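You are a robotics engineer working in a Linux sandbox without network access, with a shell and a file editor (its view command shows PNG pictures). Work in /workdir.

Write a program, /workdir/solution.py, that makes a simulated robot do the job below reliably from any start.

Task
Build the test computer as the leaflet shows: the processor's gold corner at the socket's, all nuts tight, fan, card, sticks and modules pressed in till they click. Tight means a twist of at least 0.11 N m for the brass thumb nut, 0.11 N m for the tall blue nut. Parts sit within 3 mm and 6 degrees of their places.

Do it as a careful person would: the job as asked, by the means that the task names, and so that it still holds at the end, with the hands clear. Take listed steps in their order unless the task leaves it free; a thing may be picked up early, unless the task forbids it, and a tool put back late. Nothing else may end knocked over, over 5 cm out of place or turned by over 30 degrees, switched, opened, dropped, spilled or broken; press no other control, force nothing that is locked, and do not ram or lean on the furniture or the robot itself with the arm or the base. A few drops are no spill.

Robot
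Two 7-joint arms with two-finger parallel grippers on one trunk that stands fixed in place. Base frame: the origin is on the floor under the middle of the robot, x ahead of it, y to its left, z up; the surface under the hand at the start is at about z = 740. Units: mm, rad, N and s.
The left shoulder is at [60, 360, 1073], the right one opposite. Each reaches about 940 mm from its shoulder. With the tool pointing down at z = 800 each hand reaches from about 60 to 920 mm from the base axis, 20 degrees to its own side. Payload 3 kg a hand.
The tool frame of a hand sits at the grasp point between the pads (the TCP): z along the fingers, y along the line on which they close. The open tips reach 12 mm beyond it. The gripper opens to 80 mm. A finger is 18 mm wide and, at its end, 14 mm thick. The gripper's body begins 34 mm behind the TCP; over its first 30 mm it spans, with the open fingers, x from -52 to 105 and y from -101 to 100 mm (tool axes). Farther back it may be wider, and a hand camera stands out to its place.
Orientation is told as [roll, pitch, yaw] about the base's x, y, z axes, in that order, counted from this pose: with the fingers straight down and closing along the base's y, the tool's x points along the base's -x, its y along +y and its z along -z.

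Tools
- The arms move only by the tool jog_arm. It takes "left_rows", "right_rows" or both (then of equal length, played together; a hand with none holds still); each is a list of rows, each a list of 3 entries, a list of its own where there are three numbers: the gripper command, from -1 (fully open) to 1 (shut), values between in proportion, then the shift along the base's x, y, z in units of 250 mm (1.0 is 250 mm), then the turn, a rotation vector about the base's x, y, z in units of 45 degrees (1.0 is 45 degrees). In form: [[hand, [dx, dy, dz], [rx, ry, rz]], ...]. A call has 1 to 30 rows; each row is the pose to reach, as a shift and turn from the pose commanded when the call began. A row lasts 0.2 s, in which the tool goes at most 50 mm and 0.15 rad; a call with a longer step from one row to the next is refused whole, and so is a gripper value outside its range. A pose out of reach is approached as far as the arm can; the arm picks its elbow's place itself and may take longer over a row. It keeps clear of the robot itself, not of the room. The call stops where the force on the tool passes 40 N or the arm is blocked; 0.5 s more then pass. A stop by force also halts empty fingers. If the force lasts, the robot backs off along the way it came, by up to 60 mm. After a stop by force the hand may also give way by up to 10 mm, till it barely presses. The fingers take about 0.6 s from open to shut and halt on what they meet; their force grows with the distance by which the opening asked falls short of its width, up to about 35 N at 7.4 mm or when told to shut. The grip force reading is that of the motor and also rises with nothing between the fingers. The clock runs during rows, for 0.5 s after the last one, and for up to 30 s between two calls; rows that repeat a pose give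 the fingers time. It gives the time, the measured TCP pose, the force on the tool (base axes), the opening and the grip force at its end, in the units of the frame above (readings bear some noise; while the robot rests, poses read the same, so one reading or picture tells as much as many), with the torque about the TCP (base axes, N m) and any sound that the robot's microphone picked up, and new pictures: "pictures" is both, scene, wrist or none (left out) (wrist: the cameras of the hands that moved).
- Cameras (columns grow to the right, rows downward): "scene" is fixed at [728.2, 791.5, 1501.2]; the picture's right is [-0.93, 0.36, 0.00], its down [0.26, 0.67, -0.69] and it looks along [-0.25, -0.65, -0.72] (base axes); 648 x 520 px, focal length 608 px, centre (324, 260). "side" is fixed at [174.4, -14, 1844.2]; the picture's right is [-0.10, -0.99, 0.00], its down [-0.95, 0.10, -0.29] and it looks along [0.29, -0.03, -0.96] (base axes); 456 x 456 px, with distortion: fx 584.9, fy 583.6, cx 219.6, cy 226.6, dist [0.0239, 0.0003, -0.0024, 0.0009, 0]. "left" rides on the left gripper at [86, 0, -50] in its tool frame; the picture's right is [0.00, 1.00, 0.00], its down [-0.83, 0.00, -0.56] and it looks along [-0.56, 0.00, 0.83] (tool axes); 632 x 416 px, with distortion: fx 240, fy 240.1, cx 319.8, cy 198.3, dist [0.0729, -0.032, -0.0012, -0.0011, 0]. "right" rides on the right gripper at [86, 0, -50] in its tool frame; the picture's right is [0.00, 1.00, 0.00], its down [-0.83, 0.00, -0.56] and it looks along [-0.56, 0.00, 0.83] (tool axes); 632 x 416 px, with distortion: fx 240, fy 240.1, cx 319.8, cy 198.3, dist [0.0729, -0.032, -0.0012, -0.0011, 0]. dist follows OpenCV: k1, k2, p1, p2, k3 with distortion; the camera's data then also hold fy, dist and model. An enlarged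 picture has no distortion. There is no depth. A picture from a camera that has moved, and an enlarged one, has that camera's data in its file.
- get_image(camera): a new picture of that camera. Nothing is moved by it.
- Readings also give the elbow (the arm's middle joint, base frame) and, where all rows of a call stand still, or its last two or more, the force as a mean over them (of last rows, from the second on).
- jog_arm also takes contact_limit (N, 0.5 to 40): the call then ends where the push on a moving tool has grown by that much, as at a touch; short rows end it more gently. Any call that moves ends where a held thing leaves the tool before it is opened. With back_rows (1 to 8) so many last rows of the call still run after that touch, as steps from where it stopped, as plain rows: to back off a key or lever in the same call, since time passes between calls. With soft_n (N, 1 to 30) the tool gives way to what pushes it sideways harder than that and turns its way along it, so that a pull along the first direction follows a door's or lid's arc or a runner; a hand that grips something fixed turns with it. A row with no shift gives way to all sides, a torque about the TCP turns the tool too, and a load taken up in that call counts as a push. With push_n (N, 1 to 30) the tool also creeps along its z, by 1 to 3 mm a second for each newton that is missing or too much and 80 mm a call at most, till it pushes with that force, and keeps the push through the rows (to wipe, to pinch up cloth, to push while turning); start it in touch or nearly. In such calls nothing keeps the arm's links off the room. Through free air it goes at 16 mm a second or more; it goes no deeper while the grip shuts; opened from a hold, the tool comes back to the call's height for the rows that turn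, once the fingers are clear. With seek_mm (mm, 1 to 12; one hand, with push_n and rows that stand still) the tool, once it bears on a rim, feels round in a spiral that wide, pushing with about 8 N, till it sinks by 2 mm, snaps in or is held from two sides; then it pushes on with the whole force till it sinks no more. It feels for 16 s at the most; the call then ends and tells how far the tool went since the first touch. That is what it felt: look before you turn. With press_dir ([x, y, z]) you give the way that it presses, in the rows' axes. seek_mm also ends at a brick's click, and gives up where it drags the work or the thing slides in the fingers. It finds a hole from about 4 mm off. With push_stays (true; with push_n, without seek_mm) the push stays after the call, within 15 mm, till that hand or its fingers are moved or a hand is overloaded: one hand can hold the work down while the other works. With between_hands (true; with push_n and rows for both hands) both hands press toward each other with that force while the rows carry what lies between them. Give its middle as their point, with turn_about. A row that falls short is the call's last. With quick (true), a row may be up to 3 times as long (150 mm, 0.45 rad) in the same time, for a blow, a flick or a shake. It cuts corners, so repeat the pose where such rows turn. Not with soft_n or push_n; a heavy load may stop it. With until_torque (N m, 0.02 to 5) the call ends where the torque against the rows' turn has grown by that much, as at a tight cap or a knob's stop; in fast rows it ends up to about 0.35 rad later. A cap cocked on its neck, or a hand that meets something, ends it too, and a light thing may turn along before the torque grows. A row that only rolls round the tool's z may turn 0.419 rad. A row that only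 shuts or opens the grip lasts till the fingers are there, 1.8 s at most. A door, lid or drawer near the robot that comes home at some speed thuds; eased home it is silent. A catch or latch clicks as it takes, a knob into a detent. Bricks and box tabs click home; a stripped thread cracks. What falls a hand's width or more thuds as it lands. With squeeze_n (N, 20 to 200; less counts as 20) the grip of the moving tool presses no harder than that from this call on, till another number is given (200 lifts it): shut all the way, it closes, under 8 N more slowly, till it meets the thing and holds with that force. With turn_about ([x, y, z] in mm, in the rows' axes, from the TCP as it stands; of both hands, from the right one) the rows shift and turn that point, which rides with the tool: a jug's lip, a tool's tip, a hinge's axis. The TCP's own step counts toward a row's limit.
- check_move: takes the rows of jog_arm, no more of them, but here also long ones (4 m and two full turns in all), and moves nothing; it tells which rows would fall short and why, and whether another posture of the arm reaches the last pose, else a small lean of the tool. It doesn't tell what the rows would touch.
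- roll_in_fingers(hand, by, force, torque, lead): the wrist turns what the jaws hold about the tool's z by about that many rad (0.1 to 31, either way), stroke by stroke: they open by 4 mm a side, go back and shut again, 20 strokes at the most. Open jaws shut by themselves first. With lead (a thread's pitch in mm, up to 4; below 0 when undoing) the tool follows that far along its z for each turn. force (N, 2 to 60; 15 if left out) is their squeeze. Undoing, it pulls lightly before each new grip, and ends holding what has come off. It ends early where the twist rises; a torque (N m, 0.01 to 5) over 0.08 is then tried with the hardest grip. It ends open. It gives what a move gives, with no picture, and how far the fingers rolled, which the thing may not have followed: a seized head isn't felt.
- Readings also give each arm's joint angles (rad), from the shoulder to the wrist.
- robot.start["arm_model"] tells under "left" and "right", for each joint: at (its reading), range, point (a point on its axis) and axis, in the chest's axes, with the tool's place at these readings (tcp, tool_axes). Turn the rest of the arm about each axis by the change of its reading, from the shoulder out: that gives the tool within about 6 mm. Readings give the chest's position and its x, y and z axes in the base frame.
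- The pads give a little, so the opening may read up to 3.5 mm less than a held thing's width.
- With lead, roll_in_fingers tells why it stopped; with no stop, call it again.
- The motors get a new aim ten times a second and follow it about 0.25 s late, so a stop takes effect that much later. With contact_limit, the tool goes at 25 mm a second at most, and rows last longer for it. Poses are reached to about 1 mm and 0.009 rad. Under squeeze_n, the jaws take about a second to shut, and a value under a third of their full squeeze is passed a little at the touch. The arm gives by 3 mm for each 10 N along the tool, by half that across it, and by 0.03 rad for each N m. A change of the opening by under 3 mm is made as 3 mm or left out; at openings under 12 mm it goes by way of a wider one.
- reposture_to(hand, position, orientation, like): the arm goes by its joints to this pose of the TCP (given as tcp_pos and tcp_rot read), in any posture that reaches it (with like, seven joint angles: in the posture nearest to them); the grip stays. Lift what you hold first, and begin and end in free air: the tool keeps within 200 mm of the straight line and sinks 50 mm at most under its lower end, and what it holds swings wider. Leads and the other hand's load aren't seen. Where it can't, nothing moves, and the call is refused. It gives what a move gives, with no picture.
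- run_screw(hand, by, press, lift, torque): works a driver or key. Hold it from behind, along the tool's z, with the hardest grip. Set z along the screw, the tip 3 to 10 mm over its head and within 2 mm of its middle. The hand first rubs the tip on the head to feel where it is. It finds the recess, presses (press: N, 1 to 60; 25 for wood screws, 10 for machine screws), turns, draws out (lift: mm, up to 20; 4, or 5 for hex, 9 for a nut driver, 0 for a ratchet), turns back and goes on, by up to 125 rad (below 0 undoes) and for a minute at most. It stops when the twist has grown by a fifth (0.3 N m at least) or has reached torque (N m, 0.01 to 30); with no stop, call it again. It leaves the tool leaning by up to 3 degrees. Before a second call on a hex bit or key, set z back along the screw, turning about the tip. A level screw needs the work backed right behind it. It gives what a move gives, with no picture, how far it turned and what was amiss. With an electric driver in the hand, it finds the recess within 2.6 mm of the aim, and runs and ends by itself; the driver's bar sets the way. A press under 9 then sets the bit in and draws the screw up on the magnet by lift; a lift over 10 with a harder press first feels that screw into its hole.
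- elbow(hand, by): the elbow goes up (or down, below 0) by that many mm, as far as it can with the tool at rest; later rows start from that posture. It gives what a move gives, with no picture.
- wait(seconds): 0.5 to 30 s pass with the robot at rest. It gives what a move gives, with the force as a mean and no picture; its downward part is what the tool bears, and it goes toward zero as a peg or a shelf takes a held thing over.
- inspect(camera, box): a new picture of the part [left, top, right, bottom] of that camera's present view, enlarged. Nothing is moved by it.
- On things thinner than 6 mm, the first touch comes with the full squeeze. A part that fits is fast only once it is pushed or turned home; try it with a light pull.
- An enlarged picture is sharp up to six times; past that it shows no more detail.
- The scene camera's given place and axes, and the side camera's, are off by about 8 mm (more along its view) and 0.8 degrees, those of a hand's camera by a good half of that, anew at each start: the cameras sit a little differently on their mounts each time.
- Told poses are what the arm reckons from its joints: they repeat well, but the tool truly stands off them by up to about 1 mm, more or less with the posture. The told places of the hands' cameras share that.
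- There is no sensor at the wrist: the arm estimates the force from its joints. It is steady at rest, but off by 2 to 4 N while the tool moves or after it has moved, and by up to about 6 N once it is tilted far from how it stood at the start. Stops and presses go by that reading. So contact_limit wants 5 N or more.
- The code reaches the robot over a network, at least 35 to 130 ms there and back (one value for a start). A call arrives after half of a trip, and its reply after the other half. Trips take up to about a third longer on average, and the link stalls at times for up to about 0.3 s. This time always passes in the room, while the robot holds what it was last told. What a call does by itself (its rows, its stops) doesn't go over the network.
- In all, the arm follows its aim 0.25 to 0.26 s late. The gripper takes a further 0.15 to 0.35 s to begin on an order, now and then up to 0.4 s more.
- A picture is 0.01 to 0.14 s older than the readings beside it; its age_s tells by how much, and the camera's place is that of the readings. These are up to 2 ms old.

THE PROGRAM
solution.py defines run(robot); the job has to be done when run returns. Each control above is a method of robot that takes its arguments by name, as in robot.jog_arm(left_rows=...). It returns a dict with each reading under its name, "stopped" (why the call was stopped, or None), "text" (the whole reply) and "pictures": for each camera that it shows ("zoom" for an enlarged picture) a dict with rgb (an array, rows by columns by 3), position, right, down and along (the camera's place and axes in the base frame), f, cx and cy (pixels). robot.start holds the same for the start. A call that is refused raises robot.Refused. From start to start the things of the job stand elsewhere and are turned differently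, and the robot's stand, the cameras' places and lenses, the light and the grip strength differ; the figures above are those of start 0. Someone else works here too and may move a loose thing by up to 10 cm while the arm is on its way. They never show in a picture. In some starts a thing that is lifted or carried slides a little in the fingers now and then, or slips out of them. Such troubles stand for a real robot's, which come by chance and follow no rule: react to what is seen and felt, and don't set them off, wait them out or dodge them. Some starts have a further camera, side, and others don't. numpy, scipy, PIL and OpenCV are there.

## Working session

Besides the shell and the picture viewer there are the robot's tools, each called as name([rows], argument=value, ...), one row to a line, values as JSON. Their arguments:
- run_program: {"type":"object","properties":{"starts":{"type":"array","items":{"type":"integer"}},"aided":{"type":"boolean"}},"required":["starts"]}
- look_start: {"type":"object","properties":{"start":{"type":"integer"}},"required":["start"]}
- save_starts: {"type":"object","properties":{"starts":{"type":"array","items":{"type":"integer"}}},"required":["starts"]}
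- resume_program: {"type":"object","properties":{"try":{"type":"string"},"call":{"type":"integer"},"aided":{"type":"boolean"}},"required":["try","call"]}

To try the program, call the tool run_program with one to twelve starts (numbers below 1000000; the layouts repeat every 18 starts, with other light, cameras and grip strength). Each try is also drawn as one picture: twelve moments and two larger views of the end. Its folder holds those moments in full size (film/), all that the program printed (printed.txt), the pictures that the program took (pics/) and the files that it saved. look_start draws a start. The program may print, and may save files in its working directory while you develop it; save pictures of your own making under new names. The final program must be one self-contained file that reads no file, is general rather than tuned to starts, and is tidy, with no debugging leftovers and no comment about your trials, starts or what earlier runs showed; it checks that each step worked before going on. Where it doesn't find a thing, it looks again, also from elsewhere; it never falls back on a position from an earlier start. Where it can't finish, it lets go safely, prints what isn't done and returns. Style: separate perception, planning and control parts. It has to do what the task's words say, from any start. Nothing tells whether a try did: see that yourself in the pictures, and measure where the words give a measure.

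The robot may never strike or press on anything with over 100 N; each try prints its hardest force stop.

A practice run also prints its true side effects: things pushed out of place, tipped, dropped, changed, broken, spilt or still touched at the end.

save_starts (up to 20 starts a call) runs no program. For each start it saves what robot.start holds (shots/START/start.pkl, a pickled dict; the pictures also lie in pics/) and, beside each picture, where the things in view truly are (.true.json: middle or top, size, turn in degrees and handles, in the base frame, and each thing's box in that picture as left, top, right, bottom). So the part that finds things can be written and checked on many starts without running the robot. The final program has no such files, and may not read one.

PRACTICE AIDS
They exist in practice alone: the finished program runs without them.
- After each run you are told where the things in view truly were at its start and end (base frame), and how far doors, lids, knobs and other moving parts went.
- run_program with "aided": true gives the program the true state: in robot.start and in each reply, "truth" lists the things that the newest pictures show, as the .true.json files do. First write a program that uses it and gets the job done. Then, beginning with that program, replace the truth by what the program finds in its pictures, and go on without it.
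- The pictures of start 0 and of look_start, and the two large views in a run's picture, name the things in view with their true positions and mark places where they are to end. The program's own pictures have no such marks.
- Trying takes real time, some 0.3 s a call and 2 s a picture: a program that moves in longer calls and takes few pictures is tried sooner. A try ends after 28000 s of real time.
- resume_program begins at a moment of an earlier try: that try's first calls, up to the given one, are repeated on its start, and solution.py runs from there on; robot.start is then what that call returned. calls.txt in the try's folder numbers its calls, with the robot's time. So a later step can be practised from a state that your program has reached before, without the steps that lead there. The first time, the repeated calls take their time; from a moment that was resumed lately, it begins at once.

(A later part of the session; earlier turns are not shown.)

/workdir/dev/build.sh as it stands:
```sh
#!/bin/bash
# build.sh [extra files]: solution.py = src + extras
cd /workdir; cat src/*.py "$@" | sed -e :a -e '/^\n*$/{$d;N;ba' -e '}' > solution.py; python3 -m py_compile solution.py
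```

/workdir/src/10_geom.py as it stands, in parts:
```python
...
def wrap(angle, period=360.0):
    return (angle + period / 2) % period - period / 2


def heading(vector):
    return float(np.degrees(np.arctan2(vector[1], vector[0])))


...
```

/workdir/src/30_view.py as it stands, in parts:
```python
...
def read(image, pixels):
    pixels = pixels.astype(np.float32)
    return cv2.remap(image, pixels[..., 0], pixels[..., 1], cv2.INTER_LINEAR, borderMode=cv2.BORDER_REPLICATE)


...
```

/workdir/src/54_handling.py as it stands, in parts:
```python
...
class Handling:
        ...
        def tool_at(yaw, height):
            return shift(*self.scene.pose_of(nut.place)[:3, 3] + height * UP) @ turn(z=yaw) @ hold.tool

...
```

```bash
    def stance(self, side, hold, poses):
        """The best way for a hand to have this hold on a part in one of these poses."""
        key = side, hold, poses[0].tobytes()
        if key not in self.stances:
            arm, best = self.arms[side], NO_STANCE
            for pose in sorted(poses, key=lambda pose: abs(arm.twist(pose @ hold.tool))):
                tool = pose @ hold.tool
                cost = self.tool_cost(side, tool, hold.fingers, best.cost)
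                if cost < best.cost and arm.strain(lookout(tool)) < np.inf:
                    best = Stance(cost, side, tool, pose)
            self.stances[key] = best
        return self.stances[key]

    def transfer(self, thing, start, goal, place=None, limit=np.inf):
        """The best way to take a part at one pose and to let it go at another."""
        starts, goals = alike(thing.kind, start), alike(thing.kind, goal)
        options = [(hold.cost + lean_cost(start @ hold.tool) + lean_cost(goal @ hold.tool), hold)
                   for hold in holds_of(thing.kind)]
        best = Transfer(limit)
        for base, hold in sorted(options, key=lambda option: option[0]):
            for side in self.arms:
                cost = base + 0.5 * (side != self.planner.busy_side)
                if cost < best.cost and hold.fits:
                    pick = self.stance(side, hold, starts)
                    put = self.stance(side, hold, goals) if cost + pick.cost < best.cost else NO_STANCE
                    if cost + pick.cost + put.cost < best.cost:
                        best = Transfer(cost + pick.cost + put.cost, thing, hold, pick, put, place)
        return best if best.thing else NO_TRANSFER

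    def sides_for(self, kind, pose):
        """The hands that could hold a part in this pose."""
        poses = alike(kind, pose)
        holds = sorted(holds_of(kind), key=lambda hold: lean_cost(pose @ hold.tool))
        return [side for side in self.arms if any(
            lean_cost(pose @ hold.tool) < np.inf and hold.fits and self.stance(side, hold, poses).side for hold in holds)]

    @functools.cached_property
    def gaps(self):
        """For each cell, the distance to the nearest that is not known to be bare bench."""
        bare = np.zeros(self.relief.heights.shape, np.uint8)
        bare[self.relief.cells(self.scene.spots[self.scene.seen])] = 1
        bare = cv2.dilate(bare, np.ones((17, 17), np.uint8)) & (self.relief.heights < TABLE + 0.5)
        return cv2.distanceTransform(bare, cv2.DIST_L2, 5)

    def free_poses(self, thing, wish):
        """Poses on the bare bench that a part could take, the best first; wish gives a place's cost."""
        kind, spots = thing.kind, self.scene.spots[self.scene.seen]
        lying = [rest for rest in kind.rests if abs(rest[2, 2]) < 0.9]
        options = []
        for rest in lying if kind in TOPPLING else kind.rests:
            change = 0 if rest[2, 2] > 0.9 else 1 + angle_between(rest[2, :3], thing.pose[2, :3]) / 10
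            for yaw in range(0, 360 // len(kind.turns) if abs(rest[2, 2]) > 0.9 else 360, 30):
                pose = turn(z=yaw) @ rest
                outline = carry(pose, kind.skin[::len(kind.skin) // 500 + 1])
                gaps = self.gaps[self.relief.cells(spots[:, None] + outline)].min(1)
                options += [(change + max(0.0, 60 - gap) / 8 + wish(spot), yaw, shift(*spot[:2], TABLE) @ pose)
                            for spot, gap in zip(spots, gaps) if gap > 6]
        chosen = []
        for _, yaw, pose in sorted(options, key=lambda option: option[0]):
            if all(other[0] != yaw or np.abs(other[1] - pose).max() > 35 or other[1][2, 2] != pose[2, 2] for other in chosen):
                chosen.append((yaw, pose))
                yield pose

    def detour(self, thing, goal, wish):
        """A transfer to a free spot from which the part can go on to its goal, if it has one."""
        takers = self.sides_for(thing.kind, thing.pose)
        givers = takers if goal is None else self.sides_for(thing.kind, goal)

        def cost_of(spot):
            return wish(spot) + sum(min(max(0.0, length(spot[:2] - self.arms[side].points[0, :2]) - 680) / 15
                                        for side in sides) for sides in (takers, givers))

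        found = []
        for rank, pose in enumerate(itertools.islice(self.free_poses(thing, cost_of), 120 * bool(takers and givers))):
            first = self.transfer(thing, thing.pose, pose)
            second = Transfer(0.0) if goal is None or not first.thing else self.transfer(thing, pose, goal)
            if first.cost + second.cost < np.inf:
                found.append(first._replace(cost=first.cost + second.cost + 0.1 * rank))
            if len(found) == 10:
                break
        return cheapest(found, NO_TRANSFER)

    def sweep(self, nut):
        """The widest turn that a hand can give a nut on its stud, in yaws of the tool."""
        seat = shift(*self.scene.pose_of(nut.place)[:3, 3])
        holds = [hold for hold in holds_of(nut.kind) if lean_of(hold.tool) < 1 and hold.tool[1, 1] > 0]
        sweeps = []
        for (side, arm), hold in itertools.product(self.arms.items(), holds):
            yaws = heading(arm.wrist(seat @ hold.tool)) - 45 * arm.sign + np.arange(150, -151, -10)
            costs = [self.tool_cost(side, seat @ turn(z=yaw) @ hold.tool, hold.fingers) for yaw in yaws]
            for first, last in itertools.combinations(range(len(yaws)), 2):
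                span = yaws[first] - yaws[last]
                if 25 < span < 185:
                    cost = max(costs[first:last + 1]) + 900 / span + hold.cost + (side != self.planner.busy_side)
                    sweeps.append(Sweep(cost, side, hold, yaws[first], yaws[last]))
        return cheapest(sweeps, Sweep(np.inf))

    def best_tool(self, options, fingers):
        """The best of some poses, each with a cost of its own, for either hand."""
        best = NO_STANCE
        for (cost, tool), side in itertools.product(sorted(options, key=lambda option: option[0]), self.arms):
            cost += 0.5 * (side != self.planner.busy_side)
            cost += self.tool_cost(side, tool, fingers, best.cost - cost)
            best = Stance(cost, side, tool) if cost < best.cost else best
        return best

    def crowning(self, thing):
        """How shut fingers can bear on a part in its place."""
        spot, yaw = thing.kind.crown
        seat = self.scene.pose_of(thing.place)
        tools = [seat @ tool_pose(spot, yaw + half, pitch) @ shift(z=-FINGER_TIP)
                 for half in (0, 180) for pitch in range(-20, 21, 5)]
        return self.best_tool([(lean_cost(tool), tool) for tool in tools], finger_skin(0.0))

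    def vantage(self, target, distance, yaw=0.0, pitch=22.0):
        """From where a hand's camera looks at a point, as nearly as may be with this yaw and pitch."""
        options = []
        for swing, tip in itertools.product(range(-180, 180, 30), (-30, -20, -10, 0, 10)):
            camera = tool_pose((0, 0, 0), yaw + swing, pitch + tip) @ CAMERA_MOUNT
            tool = tool_pose(target - distance * camera[:3, 2] - camera[:3, 3], yaw + swing, pitch + tip)
            options.append((abs(swing) / 12 + abs(tip) / 4, tool))
        return self.best_tool(options, finger_skin(OPEN))

    def route(self, side, start, end, points):
        """The stops of a move: up as far as the points on the tool need it, across and down."""
        routes = []
        for limit in (np.inf, self.scene.tray[0, 3] - 30):
            corners = [start, *[placed(pose, np.minimum(pose[:3, 3], (limit, np.inf, np.inf)))
                                for pose in (start, end) if pose[0, 3] > limit], end]
            poses = [start] + [pose for leg in zip(corners, corners[1:]) for pose in self.arms[side].way(*leg, 15)]
            floor = TABLE + 70 * (length((end - start)[:2, 3]) > 120)
            level = max(pose[2, 3] + max(18 - self.relief.headroom(shape, 11), floor - shape[:, 2].min())
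                        for pose in poses for shape in [carry(pose, points)])
            stops = [at_height(pose, max(level, pose[2, 3])) for pose in corners]
            stops = stops[:1] * 2 * int(level > start[2, 3]) + stops[1:] + [stops[-1], end] * int(level > end[2, 3])
            routes.append((level + 30 * len(corners), stops))
        return min(routes, key=lambda route: route[0])[1]


class Planner:
    """Chooses the next transfer, and remembers the poses that did not work out."""

    def __init__(self, scene, arms):
        self.scene, self.arms = scene, arms
        self.fixed = Relief(scene.tray[:2, 3] - (400, 340), np.full((740, 1400), TABLE, np.float32), scene.fixtures)
        self.busy_side = 'right'
        self.shunned = []

    def setting(self, *without):
        return Setting(self, without)

    def shunning(self, side, tool):
        return 6.0 * sum(side == other.side and length((tool - other.tool)[:3, 3]) < 15
                         and np.abs(tool - other.tool)[:3, :3].max() < 0.3 for other in self.shunned)

    def goal(self, place):
        """The pose in which a part may be let go at the latest."""
        return shift(z=place.inside - 2) @ self.scene.pose_of(place)

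    def delivery(self, places):
        """The transfer of a loose part to one of these places, or else one that leads up to it."""
        place = max(places, key=lambda place: min(length(self.goal(place)[:3, 3] - arm.points[0])
                                                  for arm in self.arms.values()))
        goal = self.goal(place)
        settings = {thing: self.setting(thing) for thing in self.scene.loose(place.kind)}
        best = NO_TRANSFER
        for thing, setting in settings.items():
            best = cheapest([best, setting.transfer(thing, thing.pose, goal, place, best.cost)], best)
        if best.cost > 36:
            for thing, setting in settings.items():
                relay = setting.detour(thing, goal, lambda spot: (length(spot - thing.middle) + length(spot - goal[:3, 3])) / 200)
                best = cheapest([best, relay._replace(cost=relay.cost + 14)], best)
        return best

    def clearing(self, thing):
        """A transfer that takes a neighbour out of the way to a part."""
        others = [other for other in self.scene.loose() if other is not thing
                  and length(other.middle - thing.middle) < 125 + other.kind.radius]
        others.sort(key=lambda other: (not self.setting(thing, other).sides_for(thing.kind, thing.pose),
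                                       length(other.middle - thing.middle) - other.kind.radius))
        transfers = (self.removal(other, thing.middle) for other in others
                     if other.kind not in TOPPLING or abs(other.pose[2, 2]) < 0.9)
        return next((transfer for transfer in transfers if transfer.thing), NO_TRANSFER)

    def removal(self, thing, avoided):
        """A transfer that takes a part well away from a point."""
        clear = 150 + thing.kind.radius
        return self.setting(thing).detour(
            thing, None, lambda spot: max(0.0, clear - length(spot - avoided)) / 12 + length(spot - thing.middle) / 200)


E
cat > src/52_eyes.py <<'E'
# ---------------------------------------------------------------------------
# Control: looking and measuring
# ---------------------------------------------------------------------------

def find_again(hand, scene, thing):
    """Measure a loose part closely; False if it is not where it was."""
    kind = thing.kind
    view = hand.view(surroundings(kind, thing.pose, 14)).behind(scene.blockers([thing]))
    tilts = 3 * (kind is BOARD)
    merit, pose = judge(view, kind, thing.pose, loose_doubt(kind, thing.pose, 4, 4, tilts))
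    merit, pose = judge(view, kind, pose, loose_doubt(kind, pose, 1, 1, tilts / 3))
    if merit > STILL_THERE:
        thing.pose = pose
    return merit > STILL_THERE


def measure_build(hand, scene, place=None, load=None):
    """Measure where the build stands, most closely about a place; False if it is not where it was."""
    base = scene.base
    targets = [carry(base.pose, base.kind.corners)]
    if place is not None:
        targets.append(carry(scene.pose_of(place), [(x, y, 0) for x in (-30, 30) for y in (-45, 45)]))
    views = [hand.view(points, load and (load.thing.kind.bodies, load.pose)).behind(
        scene.blockers([base, load and load.thing])) for points in targets]
    pose, _ = fit_shape([(views[0], base.kind.solids)], base.pose, (5, 5, 0, 0, 0, 2))
    pose, score = fit_shape([(view, base.kind.solids) for view in views], pose, (1, 1, 0, 0, 0, 0.5), rounds=2)
    if score > STILL_THERE:
        scene.move_build(pose)
    return score > STILL_THERE


def measure_seated(hand, scene, thing, highest):
    """The merit of a part in its place and its pose there, up to so high above its seat."""
    kind, seat = thing.kind, scene.pose_of(thing.place)
    seat = min(alike(kind, seat), key=lambda pose: length(turn_between(pose, thing.pose)))
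    points = np.vstack([surroundings(kind, shift(z=height) @ seat, 8) for height in (0, highest)])
    view = hand.view(points).behind(scene.blockers([thing]))
    spin = 0 if kind.round else 1
    fits = [judge(view, kind, shift(z=height) @ seat, (0.3, 0.3, 3, 0, 0, 0)) for height in np.arange(0, highest + 1, 5)]
    pose = max(fits, key=lambda fit: fit[0])[1]
    return judge(view, kind, pose, (1.5, 1.5, 0, 1.5, 1.5, 3 * spin))


class Load:
    """A part in a hand: pose is its pose in the tool's axes, kept up by looking at it."""

    def __init__(self, hand, thing, hold, pose):
        self.hand, self.thing, self.hold, self.width = hand, thing, hold, hand.width
        self.origin = thing.pose
        self.pose = self.centred(inverse(hand.pose) @ pose)
        self.taken = self.pose
        self.first_sight, self.first_score = self.sight(self.pose, 2)

    def centred(self, pose):
        """The pose as the pads leave it: midway between them and square to them."""
        spot, axis = carry(pose, self.hold.pinch.spot), pose[:3, :3] @ self.hold.pinch.axis
        return shift(spot[0], 0, spot[2]) @ aligning(axis, (0, np.sign(axis[1]), 0)) @ shift(*-spot) @ pose

    def sight(self, guess, doubt):
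        """The pose that the camera sees, free to have slid and turned between the pads."""
        kind, tool = self.thing.kind, self.hand.pose
        view = self.hand.view(surroundings(kind, tool @ self.taken, 8))
        pose, _ = refit([view], kind.solids, tool @ guess, tool, (doubt, 0, doubt, 0, 1.5 * doubt, 0))
        pose, score = refit([view], kind.solids, pose, tool, (1, 0.4, 1, 0.4, 1.5, 0.4), rounds=2)
        return inverse(tool) @ pose, score

    @property
    def held(self):
        return self.hand.opening == 0 and self.hand.width > max(2.0, self.width - 4)

    def update(self):
        """Take account of any sliding since the part was taken."""
        seen, score = self.sight(self.pose @ inverse(self.taken) @ self.first_sight, 5)
        slide = seen @ inverse(self.first_sight)
        corners = carry(self.taken, self.thing.kind.corners)
        slid = np.linalg.norm(carry(slide, corners) - corners, axis=1).max() > 1.2
        if score > 0.6 * self.first_score:
            self.pose = self.centred(slide @ self.taken) if slid else self.taken


E
cat > src/54_handling.py <<'E'
# ---------------------------------------------------------------------------
# Control: moving, taking and fitting parts
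# ---------------------------------------------------------------------------

REST_POSES = {'left': tool_pose((430, 470, 1040)), 'right': tool_pose((430, -390, 1040))}
TOUCH_N, FEEL_N, PRESS_N = 6, 8, 30
THREAD_PITCH = 0.8
TIGHT_NM = 0.17


class Handling:
    """What the hands can do with the parts."""

    def __init__(self, link, hands, scene):
        self.link, self.hands, self.scene = link, hands, scene
        self.planner = Planner(scene, {side: hand.arm for side, hand in hands.items()})

    # Moving and looking

    def travel(self, hand, target, load=None, opening=None):
        """Go to a pose over all that stands in the way; the other hand makes room first."""
        for other in self.hands.values():
            if other is not hand and length(other.position - REST_POSES[other.side][:3, 3]) > 20:
                self.follow_route(other, REST_POSES[other.side])
        self.planner.busy_side = hand.side
        self.follow_route(hand, target, load, opening)

    def follow_route(self, hand, target, load=None, opening=None):
        points = [body_skin()[::3], finger_skin(OPEN, 40.0, 0.0)[::3]]
        if load:
            points.append(carry(load.pose, load.thing.kind.skin))
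        stops = self.planner.setting(load and load.thing).route(hand.side, hand.aim, target, np.vstack(points))
        if opening is not None:
            if length((stops[0] - hand.aim)[:2, 3]) < 1 and length(turn_between(stops[0], hand.aim)) < 1:
                self.move(hand, stops[0])
            hand.opening = opening
        self.move(hand, *stops, load=load)

    def move(self, hand, *targets, load=None, **options):
        """A move through free air, which has to arrive."""
        reply = hand.go(*targets, **options)
        if load and not load.held:
            raise Trouble(f'the {load.thing.kind.name} slipped out of the fingers')
        if length(hand.position - targets[-1][:3, 3]) > 4 or length(turn_between(hand.pose, targets[-1])) > 3:
            raise Trouble(f'the {hand.side} hand did not arrive: {reply["stopped"] or "out of reach"}')

    def look_at(self, target, distance, **wishes):
        """Bring a camera to bear on a point; gives its hand."""
        stance = self.planner.setting().vantage(np.asarray(target, float), distance, **wishes)
        if stance.side is None:
            raise Trouble('no camera gets to see that place')
        self.travel(self.hands[stance.side], stance.tool, opening=OPEN)
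        return self.hands[stance.side]

    def look_around(self, hand):
        self.scene.take_in(hand.view(), hand.view)

    def check_build(self, hand, place=None, load=None):
        if not measure_build(hand, self.scene, place, load):
            raise BuildMoved('the build is not where it was')

    # Taking and putting

    def carry_out(self, transfer):
        hand = self.hands[transfer.pick.side]
        if transfer.place is BOARD_PLACE:
            self.travel(hand, shift(-60, 0, 120) @ transfer.put.tool, opening=OPEN)
            self.check_build(hand)
        load = self.pick(hand, transfer)
        try:
            self.move(hand, shift(z=16) @ hand.aim, load=load, step=5)
            if transfer.place:
                self.seat(load, transfer.place, transfer.put.part)
            else:
                self.set_down(load, transfer.put.part)
        except Trouble:
            self.planner.shunned += [transfer.pick, transfer.put]
            self.put_back(load)
            raise

    def pick(self, hand, transfer):
        """Measure a part from close by and shut the fingers on it."""
        thing, hold, stance = transfer.thing, transfer.hold, transfer.pick
        relief = self.planner.setting().relief
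        outlook = lookout(stance.tool)
        self.planner.shunned.append(stance)
        self.travel(hand, shift(z=max(0.0, 8 - relief.sinking(outlook, hold.fingers, 4))) @ outlook,
                    opening=min(OPEN, hold.opening + 16))
        before = thing.pose
        if not find_again(hand, self.scene, thing):
            self.scene.things.remove(thing)
            self.look_around(hand)
            raise Trouble(f'the {thing.kind.name} is not where it was')
        pose = thing.pose @ inverse(before) @ stance.part
        tool = pose @ hold.tool
        blocked = -self.planner.setting(thing).relief.sinking(tool, hold.fingers)
        if blocked > 1.5:
            raise Trouble(f'there is no room for the hand at the {thing.kind.name}')
        tool = shift(z=max(0.0, blocked)) @ tool
        hand.opening = hold.opening
        self.move(hand, shift(z=45) @ tool, *[shift(z=26) @ tool] * 2)
        hand.go(tool, step=5, contact_limit=10)
        if hand.position[2] - tool[2, 3] > 2.5:
            raise Trouble(f'the fingers met something at the {thing.kind.name}')
        hand.set_fingers(0)
        if not -3.5 < hand.width - hold.pinch.width < 1.5:
            hand.set_fingers(hold.opening)
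            raise Trouble(f'the fingers did not get the {thing.kind.name}')
        self.planner.shunned.pop()
        return Load(hand, thing, hold, pose)

    def lower(self, load, goal, entry):
        """Bring a part down toward its goal till it touches; gives how far above that it is."""
        hand, tool = load.hand, goal @ inverse(load.pose)
        start = shift(z=entry + 4) @ tool
        sinking = self.planner.setting(load.thing).relief.sinking(start, load.hold.fingers)
        if sinking < -1:
            raise Trouble(f'there is no room to put the {load.thing.kind.name}')
        self.move(hand, start, start, load=load, step=20)
        hand.go(shift(z=-np.clip(sinking + 1.5, 0, entry + 6.5)) @ start, step=3, contact_limit=TOUCH_N)
        return self.height(load, goal)

    def height(self, load, goal):
        if not load.held:
            raise Trouble(f'the {load.thing.kind.name} slipped out of the fingers')
        return (load.hand.pose @ load.pose)[2, 3] - goal[2, 3]

    def let_go(self, load):
        hand = load.hand
        load.thing.pose = hand.pose @ load.pose
        hand.set_fingers(load.hold.opening)
        self.withdraw(hand)

    def withdraw(self, hand):
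        """Up from the work, to where the camera sees it well."""
        work = hand.aim
        self.move(hand, *[shift(z=28) @ work] * 2, shift(z=65 * (1 + work[2, 2])) @ lookout(work), step=14)

    def set_down(self, load, goal, entry=4.0):
        """Put a part on the bench, or back into its holder."""
        self.travel(load.hand, shift(z=entry + 25) @ goal @ inverse(load.pose), load)
        load.update()
        if self.lower(load, goal, entry) > 6:
            raise Trouble(f'the {load.thing.kind.name} met something on its way down')
        self.let_go(load)
        load.thing.pose = at_height(load.thing.pose, goal[2, 3])
        if not find_again(load.hand, self.scene, load.thing):
            self.scene.things.remove(load.thing)
            self.look_around(load.hand)

    def put_back(self, load):
        """After a trouble: return the part to where it came from, or else forget where it is."""
        if load.held:
            try:
                self.set_down(load, load.origin, 12.0)
            except Trouble:
                if load.held:
                    load.hand.go(at_height(load.hand.aim, TABLE), step=5, contact_limit=TOUCH_N)
        if load.hand.opening == 0:
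            load.hand.set_fingers(load.hold.opening)
            self.scene.things.remove(load.thing)
            self.scene.lost_at = load.hand.position

    def seat(self, load, place, planned):
        """Bring a part onto its stud or into its slot, press it if it is held for that, and let go."""
        hand, thing, clicks = load.hand, load.thing, self.link.clicks
        spin = inverse(self.planner.goal(place)) @ planned
        hover = shift(z=place.entry + 32)
        self.travel(hand, hover @ self.scene.pose_of(place) @ spin @ inverse(load.pose), load)
        for _ in range(3):
            if place is not BOARD_PLACE:
                self.check_build(hand, place, load)
            load.update()
            goal = self.scene.pose_of(place) @ spin
            height = self.lower(load, goal, place.entry)
            presses = place.fixing == 'press' and length(load.hold.pinch.spot[:2]) < 5
            if self.link.clicks == clicks and (presses or height > place.inside):
                hand.jog([hand.aim] * 2, push_n=PRESS_N if presses else FEEL_N, seek_mm=3, press_dir=[0, 0, -1])
                height = self.height(load, goal)
            if height <= place.inside or self.link.clicks > clicks:
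                break
            self.move(hand, shift(z=12) @ hand.aim, hover @ goal @ inverse(load.pose), load=load, step=10)
        else:
            raise Trouble(f'the {thing.kind.name} does not go in')
        thing.place, thing.done = place, place.fixing == 'press' and self.link.clicks > clicks
        self.let_go(load)
        self.check_seated(hand, thing)

    def check_seated(self, hand, thing):
        """Look whether a part that was just let go is in its place; if not, it counts as loose again."""
        place = thing.place
        merit, pose = measure_seated(hand, self.scene, thing, place.entry + 4)
        off = inverse(self.scene.pose_of(place)) @ pose
        highest = place.entry if place.fixing else 2.5
        fits = merit > STILL_THERE and length(off[:2, 3]) < 2.5 and off[2, 3] < highest and angle_between(off[:3, 2], UP) < 5
        if fits or thing.done:
            thing.done = thing.done or not place.fixing
            thing.pose = pose if place is BOARD_PLACE or not thing.done else at_height(pose, pose[2, 3] - off[2, 3])
            return
        thing.place, thing.pose = None, pose
        if merit <= STILL_THERE:
            self.scene.things.remove(thing)
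            self.scene.lost_at = hand.position
        raise Trouble(f'the {thing.kind.name} is not in its place')

    # Making fast

    def press_home(self, thing):
        """Press a part that stands in its slot with shut fingers, till it clicks."""
        stance, clicks = self.planner.setting(thing).crowning(thing), self.link.clicks
        if stance.side is None:
            raise Trouble(f'no hand gets to press the {thing.kind.name}')
        hand, before = self.hands[stance.side], self.scene.base.pose
        self.planner.shunned.append(stance)
        self.travel(hand, shift(z=45) @ stance.tool, opening=0.0)
        self.check_build(hand, thing.place)
        tool = self.scene.base.pose @ inverse(before) @ stance.tool
        self.move(hand, *[shift(z=thing.place.entry + 6) @ tool] * 2, step=20)
        hand.go(shift(z=-2) @ tool, step=3, contact_limit=TOUCH_N)
        for _ in range(2):
            if self.link.clicks == clicks:
                hand.jog([hand.aim] * 8, push_n=PRESS_N, press_dir=[0, 0, -1])
        thing.done = self.link.clicks > clicks
        hand.go(shift(z=10) @ hand.aim, step=5)
        hand.opening = 40.0
        self.withdraw(hand)
        self.check_seated(hand, thing)
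        if not thing.done:
            raise Trouble(f'the {thing.kind.name} did not click')

    def screw_home(self, nut):
        """Turn a nut that sits on its stud, stroke by stroke, till it is tight."""
        sweep = self.planner.setting(nut).sweep(nut)
        if sweep.cost == np.inf:
            raise Trouble(f'no hand gets to turn the {nut.kind.name}')
        hand, hold = self.hands[sweep.side], sweep.hold

        def tool_at(yaw, height):
            return shift(*self.scene.pose_of(nut.place)[:3, 3] + height * UP) @ turn(z=yaw) @ hold.tool

        self.travel(hand, shift(z=LOOK_BACK - 10) @ tool_at(sweep.first, 0), opening=hold.opening)
        self.check_build(hand, nut.place)
        self.check_seated(hand, nut)
        height = max(0.0, (nut.pose - self.scene.pose_of(nut.place))[2, 3])
        self.move(hand, *[tool_at(sweep.first, height + 22)] * 2)
        hand.go(tool_at(sweep.first, height), step=5, contact_limit=10)
        hand.set_fingers(0)
        span = sweep.first - sweep.last
        yaws = np.linspace(sweep.first, sweep.last, int(np.ceil(span / 20)) + 1)
        drop, tight = THREAD_PITCH * span / 360, False
        for _ in range(int((height + 3) / drop) + 2):
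            if abs(hand.width - hold.pinch.width + 1) > 2.5:
                break
            heights = np.maximum(0.0, np.linspace(height, height - drop, len(yaws)))
            halted = hand.jog([tool_at(*row) for row in zip(yaws, heights)][1:], until_torque=0.22)['stopped']
            height = heights[-1]
            passed = [yaw for yaw in yaws[::-1] if wrap(yaw - heading(hand.aim[:3, 1]) + 90 - 90) > -88]
            back = [tool_at(yaw, height) for yaw in passed or yaws[:1]]
            hand.jog([hand.aim, *back, back[-1]], [hold.opening] * (len(back) + 1) + [0.0])
            tight = bool(halted or height == 0) and self.proves_tight(hand, lambda yaw: tool_at(sweep.first + yaw, height), hold)
            if tight:
                break
        hand.set_fingers(hold.opening)
        self.withdraw(hand)
        self.check_seated(hand, nut)
        nut.done = tight and (nut.pose - self.scene.pose_of(nut.place))[2, 3] < 2.5
        if not nut.done:
            raise Trouble(f'the {nut.kind.name} is not tight')

    def proves_tight(self, hand, tool_at, hold):
        """Turn a gripped nut on in small steps, and back with open fingers: does it resist enough?"""
        def twists(yaws):
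            return [hand.jog([tool_at(yaw)])[f'{hand.side}_wrist_torque'][2] for yaw in yaws]

        loaded = np.convolve(twists(np.arange(-3, -28, -3)), np.ones(4) / 4, 'valid').max()
        hand.set_fingers(hold.opening)
        idle = np.mean(twists([-20, -13, -6, 3, 2, 1, 0])[3:])
        if loaded - idle < TIGHT_NM:
            hand.set_fingers(0)
        return loaded - idle >= TIGHT_NM


E
cat > src/60_job.py <<'E'
# ---------------------------------------------------------------------------
# The job
# ---------------------------------------------------------------------------

# Where the cameras look when they search the bench, about the tray's middle.
SEARCH_TARGETS = [(-40, -60), (-40, 200), (-60, 430), (-60, 680), (130, 690)]
TRAY_OUTLOOKS = [tool_pose((540, -300, 1060), 0, 22), tool_pose((600, -220, 1080), 0, 15),
                 tool_pose((500, -380, 1040), 30, 22)]
MOST_TROUBLES = 10


def get_ready(hands):
    """Calibrate both cameras and find the tray; gives the scene."""
    for hand in hands.values():
        for x in (560, 470, 520):
            hand.go(tool_pose((x, 300 * hand.arm.sign, 970), 0, 15))
            if hand.calibrate() > 0.35:
                break
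    hand = hands['right']
    for outlook in TRAY_OUTLOOKS:
        hand.go(outlook)
        tray = find_tray(hand.view(), hand.view)
        if tray is not None:
            return Scene(tray)
    raise Trouble('the parts tray is not to be seen')


class Job:
    """Takes the leaflet's steps in their order."""

    def __init__(self, link, hands, scene):
        self.scene, self.hands = scene, hands
        self.handling = Handling(link, hands, scene)
        self.planner = self.handling.planner
        self.searches = 0

    def open_places(self, places):
        return [place for place in places if not (self.scene.at(place) and self.scene.at(place).done)]

    def build(self):
        self.search(lambda: False)
        if not self.scene.of(FRAME) and not self.search(lambda: self.scene.of(FRAME)):
            raise Trouble('the frame is not to be seen')
        for places in STEPS:
            self.take_step(places)

    def take_step(self, places):
        troubles = moves = 0
        while self.open_places(places):
            try:
                moves += 1
                self.advance(self.open_places(places))
            except Trouble as trouble:
                troubles += 1
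                print(f'Trouble: {trouble}.')
                if troubles >= MOST_TROUBLES:
                    raise
                self.recover(trouble)
            if moves > 40:
                raise Trouble(f'the {places[0].kind.name} does not get to its place')

    def advance(self, places):
        """Do the next thing that these places need."""
        seated = next(filter(None, map(self.scene.at, places)), None)
        if seated and seated.place.fixing == 'screw':
            self.handling.screw_home(seated)
        elif seated:
            self.handling.press_home(seated)
        else:
            self.handling.carry_out(self.next_transfer(places))

    def next_transfer(self, places):
        kind = places[0].kind
        if not self.scene.loose(kind):
            self.search_lost(kind)
        transfer = self.planner.delivery(places)
        for thing in self.scene.loose(kind):
            transfer = transfer if transfer.thing else self.planner.clearing(thing)
        for board in self.scene.loose(BOARD):
            if not self.scene.loose(kind):
                transfer = self.planner.removal(board, board.middle)
        if not transfer.thing:
            raise Trouble(f'no {kind.name} can be brought to its place')
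        return transfer

    def search(self, enough):
        """Look the bench over, each time from other places, till enough is found."""
        yaw, offset, distance = [(0, 0, 350), (-60, 60, 290), (60, -60, 290), (0, 110, 250)][self.searches % 4]
        self.searches += 1
        targets = SEARCH_TARGETS[::-1 if self.planner.busy_side == 'left' else 1]
        for x, y in targets:
            if not enough():
                self.handling.look_around(self.handling.look_at(carry(self.scene.tray, (x, y + offset, 0)), distance, yaw=yaw))
        return bool(enough())

    def search_lost(self, kind):
        """Look where a part was last lost, else everywhere; a mainboard that may cover it comes first."""
        if self.scene.lost_at is not None:
            spot, self.scene.lost_at = self.scene.lost_at, None
            self.handling.look_around(self.handling.look_at((*spot[:2], TABLE), 270))
        elif self.scene.loose(BOARD) and self.searches == 1:
            self.scene.lost_at = self.scene.loose(BOARD)[0].middle
            self.searches += 1
            return
        if not self.scene.loose(kind):
            self.search(lambda: self.scene.loose(kind))

    def recover(self, trouble):
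        """Get the hand clear of the work, and find the build anew if it has moved."""
        hand = self.hands[self.planner.busy_side]
        if hand.position[2] < TABLE + 150:
            hand.go(shift(z=45) @ hand.aim, step=10, contact_limit=15)

    def finish(self):
        for hand in self.hands.values():
            self.handling.follow_route(hand, REST_POSES[hand.side])


def run(robot):
    link = Link(robot)
    hands = {side: Hand(link, side) for side in ('left', 'right')}
    undone = [place for places in STEPS for place in places]
    try:
        job = Job(link, hands, get_ready(hands))
        try:
            job.build()
        finally:
            undone = job.open_places(undone)
            job.finish()
    except Trouble as trouble:
        print(f'Stopped: {trouble}.')
    print('Not done: ' + ', '.join(place.kind.name for place in undone) if undone else 'The computer is built.')
E
python3 - <<'E'
def sub(path, a, b):
    s=open(path).read(); assert s.count(a)==1,(path,a,s.count(a)); open(path,'w').write(s.replace(a,b))
import os; os.chdir('/workdir')
sub('src/00_head.py','''noticed."""
''','''noticed."""


class BuildMoved(Trouble):
    """The frame, with all that is on it, is not where it was last seen."""
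''')
sub('src/34_find.py',"WORTH_A_LOOK, FOUND = 0.25, 0.5","WORTH_A_LOOK, STILL_THERE, FOUND = 0.25, 0.36, 0.5")
sub('src/36_scene.py',"        self.things = []\n","        self.things = []\n        self.lost_at = None\n")
sub('src/22_parts.py',"SOCKET_FLOOR, 3, 2.5)","SOCKET_FLOOR, 4, 3.5)")
E
cat > dev/hook.py <<'E'


# ---- development hooks (not part of the final program) ----
import pickle as _pk, os as _os, time as _time, sys as _sys, json as _json
np.set_printoptions(precision=2,suppress=True,linewidth=200)
cv2.setNumThreads(1)
_LOG=open('log.txt','a',buffering=1); _N=[0,0]; _os.makedirs('views',exist_ok=True); _T0=_time.time()
def dbg(*a): print(' '.join(' '.join(map(str,(f'[{_N[1]}]',*a))).split()),file=_LOG)
def six(T): return np.r_[T[:3,3],Rotation.from_matrix(T[:3,:3]).as_rotvec(degrees=True)]
def tl(T): return f'({T[0,3]:.0f},{T[1,3]:.0f},{T[2,3]:.0f} y{heading(T[:3,1])-90:.0f} p{np.degrees(np.arcsin(np.clip(T[2,0],-1,1))):.0f})'
_call=Link.call; _S=['left']; _G={}
def _logged(self,control,**kw):
    try: r=_call(self,control,**kw)
    except Trouble as e: dbg('REFUSED',e); raise
    _N[1]+=1; _G['link']=self
    if control!='inspect':
        side=kw.get('hand') or ('left' if 'left_rows' in kw else 'right' if 'right_rows' in kw else _S[0]); _S[0]=side
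        o={k:v for k,v in kw.items() if not k.endswith('rows') and k not in('pictures','hand','press_dir')}
        rows=kw.get(side+'_rows')
        extra=[l for l in r['text'].split('\n') if l.strip() and 'joints allow' not in l and not l.startswith(('time_s','left_','right_','chest','truth'))]
        if side+'_tcp_pos' in r:
            x=' | '.join(extra)
            for u,w in(('the force on the tool changed by as much as was asked','TOUCH'),("; the commanded pose now lies on the row's line, as far along as the tool got",''),('; the commanded pose is now the measured one',''),(' (left hand)',''),(' (right hand)',''),('stopped in ',''),('tool went since the first touch','went'),('it sank and bears again, or is held from two sides','SANK/HELD')): x=x.replace(u,w)
            f=lambda v,n=1:' '.join(f'{t:.{n}f}' for t in v)
            print(f'[{_N[1]}]',side[0],'' if rows else control,f'{len(rows)}r g{40*(1-rows[-1][0]):.0f}' if rows else '',' '.join(f'{k[:7]}={v}' for k,v in o.items()),'>',f(r[side+'_tcp_pos']),'|',f(np.degrees(r[side+'_tcp_rot'])),'| F',f(r[side+'_ft_force'],0),'T',f(r[side+'_wrist_torque'],2),'w',r[side+'_grip_width'],'E',f(r[side+'_elbow'][1:],0),x[:400],file=_LOG)
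    return r
Link.call=_logged
_snap=Hand.snap
def _kept(self,points=None):
    p=_snap(self,points); _N[0]+=1
    f=_sys._getframe(2); tag=f.f_code.co_name
    if tag.startswith('<'): tag=f.f_back.f_code.co_name
    d={k:p[k] for k in('f','cx','cy','position','right','down','along')}
    sc=_G.get('scene')
    d.update(png=cv2.imencode('.jpg',p['rgb'],[1,97,cv2.IMWRITE_JPEG_SAMPLING_FACTOR,cv2.IMWRITE_JPEG_SAMPLING_FACTOR_444])[1],cam=self.side,pose=self.pose,mount=self.mount,balance=self.balance,w=self.width,tag=tag,call=_N[1],truth=self.link.readings.get('truth'),state=sc and _state(sc))
    _pk.dump(d,open(f'views/{_N[0]:03d}.pkl','wb'))
    return p
Hand.snap=_kept
_PL=[FRAME_PLACE]+[p for ps in STEPS for p in ps]
def _state(sc): return dict(tray=sc.tray,seen=np.packbits(sc.seen),things=[(t.kind.name,t.pose,_PL.index(t.place) if t.place else None,t.done) for t in sc.things])
def _restore(d):
    sc=Scene(d['tray']); sc.seen=np.unpackbits(d['seen'])[:len(sc.seen)]>0
    for n,pose,pl,done in d['things']:
        t=Thing(next(k for k in KINDS if k.name==n),pose); t.place=None if pl is None else _PL[pl]; t.done=done; sc.things.append(t)
    return sc
def _wrap(owner,name,after,before=None):
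    get=(lambda:owner[name]) if isinstance(owner,dict) else (lambda:getattr(owner,name)); f=get()
    def g(*a,**k):
        b=before(*a,**k) if before else None
        r=f(*a,**k); after(r,b,*a,**k); return r
    owner.__setitem__(name,g) if isinstance(owner,dict) else setattr(owner,name,g)
_g=globals(); _nop=lambda *a,**k:None
_wrap(Scene,'__init__',lambda r,b,s,tray:(_G.update(scene=s),dbg('tray',six(tray))))
_wrap(Hand,'calibrate',lambda r,b,h:dbg('calib',h.side,round(r,2),six(inverse(CAMERA_MOUNT)@h.mount),h.balance))
_wrap(_g,'identify',lambda r,b,v,kind,*a:dbg('id',f'v{_N[0]}',kind.name,round(r[0],2),r[1][:3,3].round(1),'yaw',round(heading(r[1][:3,1])-90),'tilt',round(angle_between(r[1][:3,2],UP))))
_wrap(_g,'judge',lambda r,b,*a:_G.update(merit=r[0]))
_wrap(_g,'fit_shape',lambda r,b,*a,**k:_G.update(score=r[1]))
_wrap(_g,'find_again',lambda r,b,h,sc,t:dbg('again',f'v{_N[0]}',t.kind.name,r,round(_G['merit'],2),'d',(t.pose-b)[:3,3].round(1),turn_between(b,t.pose).round(1)),lambda h,sc,t:t.pose)
_wrap(_g,'measure_build',lambda r,b,h,sc,*a:dbg('build',f'v{_N[0]}',r,round(_G['score'],2),six(sc.base.pose),'d',(sc.base.pose-b)[:2,3]),lambda h,sc,*a:sc.base.pose)
_wrap(_g,'measure_seated',lambda r,b,h,sc,t,*a:dbg('seated',f'v{_N[0]}',t.kind.name,round(r[0],2),six(inverse(min(alike(t.kind,sc.pose_of(t.place)),key=lambda p:length(turn_between(p,r[1]))))@r[1]).round(1)))
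_wrap(Load,'sight',lambda r,b,s,*a:dbg('sight',f'v{_N[0]}',s.thing.kind.name,round(r[1],2),six(r[0]@inverse(getattr(s,'first_sight',s.taken))).round(1)))
_wrap(Handling,'height',lambda r,b,s,load,goal:dbg('height',load.thing.kind.name,round(r,1),'xy',((load.hand.pose@load.pose)-goal)[:2,3].round(1)))
_wrap(Handling,'proves_tight',lambda r,b,*a:dbg('proof',r))
_wrap(Setting,'sweep',lambda r,b,*a:dbg('sweep',round(r.cost,1),r.side,r.hold and r.hold.tool[2,3],r.first and round(r.first),r.last and round(r.last)))
def _tr(s,t): dbg('TRANSFER',t.thing.kind.name,t.pick.side,round(t.cost,1),tl(t.pick.tool),'->',tl(t.put.tool),'PLACE' if t.place else 'ASIDE',t.hold.tool[:3,3].round(1))
_wrap(Handling,'carry_out',_nop,_tr)
def _adv(job,places):
    dbg('==',places[0].kind.name,len(places),f"sim {job.handling.link.readings['time_s']:.0f} real {_time.time()-_T0:.0f} cpu {_time.process_time():.0f}")
    _pk.dump(dict(scene=_state(job.scene),hands={s:(h.mount,h.balance,h.opening,h.aim) for s,h in job.hands.items()},busy=job.planner.busy_side,searches=job.searches,lost=job.scene.lost_at,
      start={k:v for k,v in job.handling.link.robot.start.items() if k in('arm_model','chest position')},lens={s:h.lens for s,h in job.hands.items()} if not _os.path.exists('states') else None),
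      open((_os.makedirs('states',exist_ok=True) or 'states')+f'/{_N[1]:04d}.pkl','wb'))
_wrap(Job,'advance',_nop,_adv)
_wrap(Job,'recover',_nop,lambda j,t:dbg('TROUBLE',t))
_CFG=_json.load(open('/workdir/dev/cfg.json')); _run=run
def run(robot):
    if 'arm_model' in robot.start:
        if _CFG.get('stop'): STEPS[_CFG['stop']-1:]=[]
        _run(robot)
        if 'scene' in _G: _pk.dump(_state(_G['scene']),open('end.pkl','wb'))
        dbg('END',f"sim {_G['link'].readings['time_s']:.0f} real {_time.time()-_T0:.0f} cpu {_time.process_time():.0f}"); return
    import glob
    folder=glob.glob(f"/workdir/runs/{_CFG['try']}")[0]; files=sorted(glob.glob(folder+'/states/*.pkl'))
    first=_pk.load(open(files[0],'rb')); d=_pk.load(open(f"{folder}/states/{_CFG['call']:04d}.pkl",'rb'))
    robot.start={**first['start'],**robot.start,'pictures':first['lens']}
    link=Link(robot); hands={s:Hand(link,s) for s in('left','right')}
    for s,h in hands.items(): h.mount,h.balance,h.opening,h.aim=d['hands'][s]
    job=Job(link,hands,_restore(d['scene'])); job.planner.busy_side=d['busy']; job.searches=d['searches']; job.scene.lost_at=d['lost']
    if _CFG.get('stop'): STEPS[_CFG['stop']-1:]=[]
    try:
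        for places in STEPS: job.take_step(places)
    except Trouble as e: print('Stopped',e)
    job.finish()
E
echo '{"stop":1}' > dev/cfg.json; dev/build.sh dev/hook.py; wc -l solution.py; df -h /workdir | tail -1; du -sh runs; python3 --version
cat > dev/t3.py <<'E'
exec(open('/workdir/dev/lib.py').read())
s=pickle.load(open('/workdir/shots/0/start.pkl','rb')); arms={k:Arm(s,k) for k in('left','right')}
tray,th,seen=pickle.load(open('/workdir/dev/scene2.pkl','rb')); sc=Scene(tray)
for n,p in th: sc.things.append(Thing(next(k for k in KINDS if k.name==n),p))
t0=time.time(); P=Planner(sc,arms); print(time.time()-t0); S=P.setting(); print(time.time()-t0, len(body_skin()),len(finger_skin(14.,22.)))
for x,y in SEARCH_TARGETS:
    st=S.vantage(carry(tray,(x,y,0)),350); print(st.cost,st.side,six(st.tool@DOWNWARD),round(time.time()-t0,2))
    print([p[:3,3].round() for p in S.route(st.side,REST_POSES[st.side],st.tool,body_skin())])
E
OMP_NUM_THREADS=1 python3 dev/t3.py
```

```text
2123 solution.py
/dev/vda        252G  2.4G   79G   3% /
851M	runs
Python 3.13.15
0.013082504272460938
0.029653072357177734 2438 1766
0.17089289097785068 right [ 580.45 -354.96 1003.46    0.     22.      0.  ] 0.09
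[array([ 580., -355., 1003.])]
0.39216560481818064 right [ 580.93  -94.96 1003.46    0.     22.      0.  ] 0.11
[array([ 581.,  -95., 1003.])]
0.862720060799197 left [ 561.35  135.07 1003.46    0.     22.      0.  ] 0.13
[array([ 561.,  135., 1003.])]
0.649495127475103 left [ 561.81  385.07 1003.46    0.     22.      0.  ] 0.15
[array([ 562.,  385., 1003.])]
3.1466442457622494 left [706.28 394.72 997.15   0.    12.     0.  ] 0.17
[array([706., 395., 997.])]
```

```bash
cd /workdir; python3 - <<'E'
def sub(path, a, b):
    s=open(path).read(); assert s.count(a)==1,(path,a,s.count(a)); open(path,'w').write(s.replace(a,b))
sub('src/54_handling.py',"""            passed = [yaw for yaw in yaws[::-1] if wrap(yaw - heading(hand.aim[:3, 1]) + 90 - 90) > -88]
            back = [tool_at(yaw, height) for yaw in passed or yaws[:1]]
""","""            reached = yaws.mean() + wrap(heading(hand.aim[:3, 1]) - 90 - yaws.mean())
            back = [tool_at(yaw, height) for yaw in yaws[::-1] if yaw > min(reached + 1, yaws[1])]
""")
E
dev/build.sh dev/hook.py
```

```text
(no output)
```

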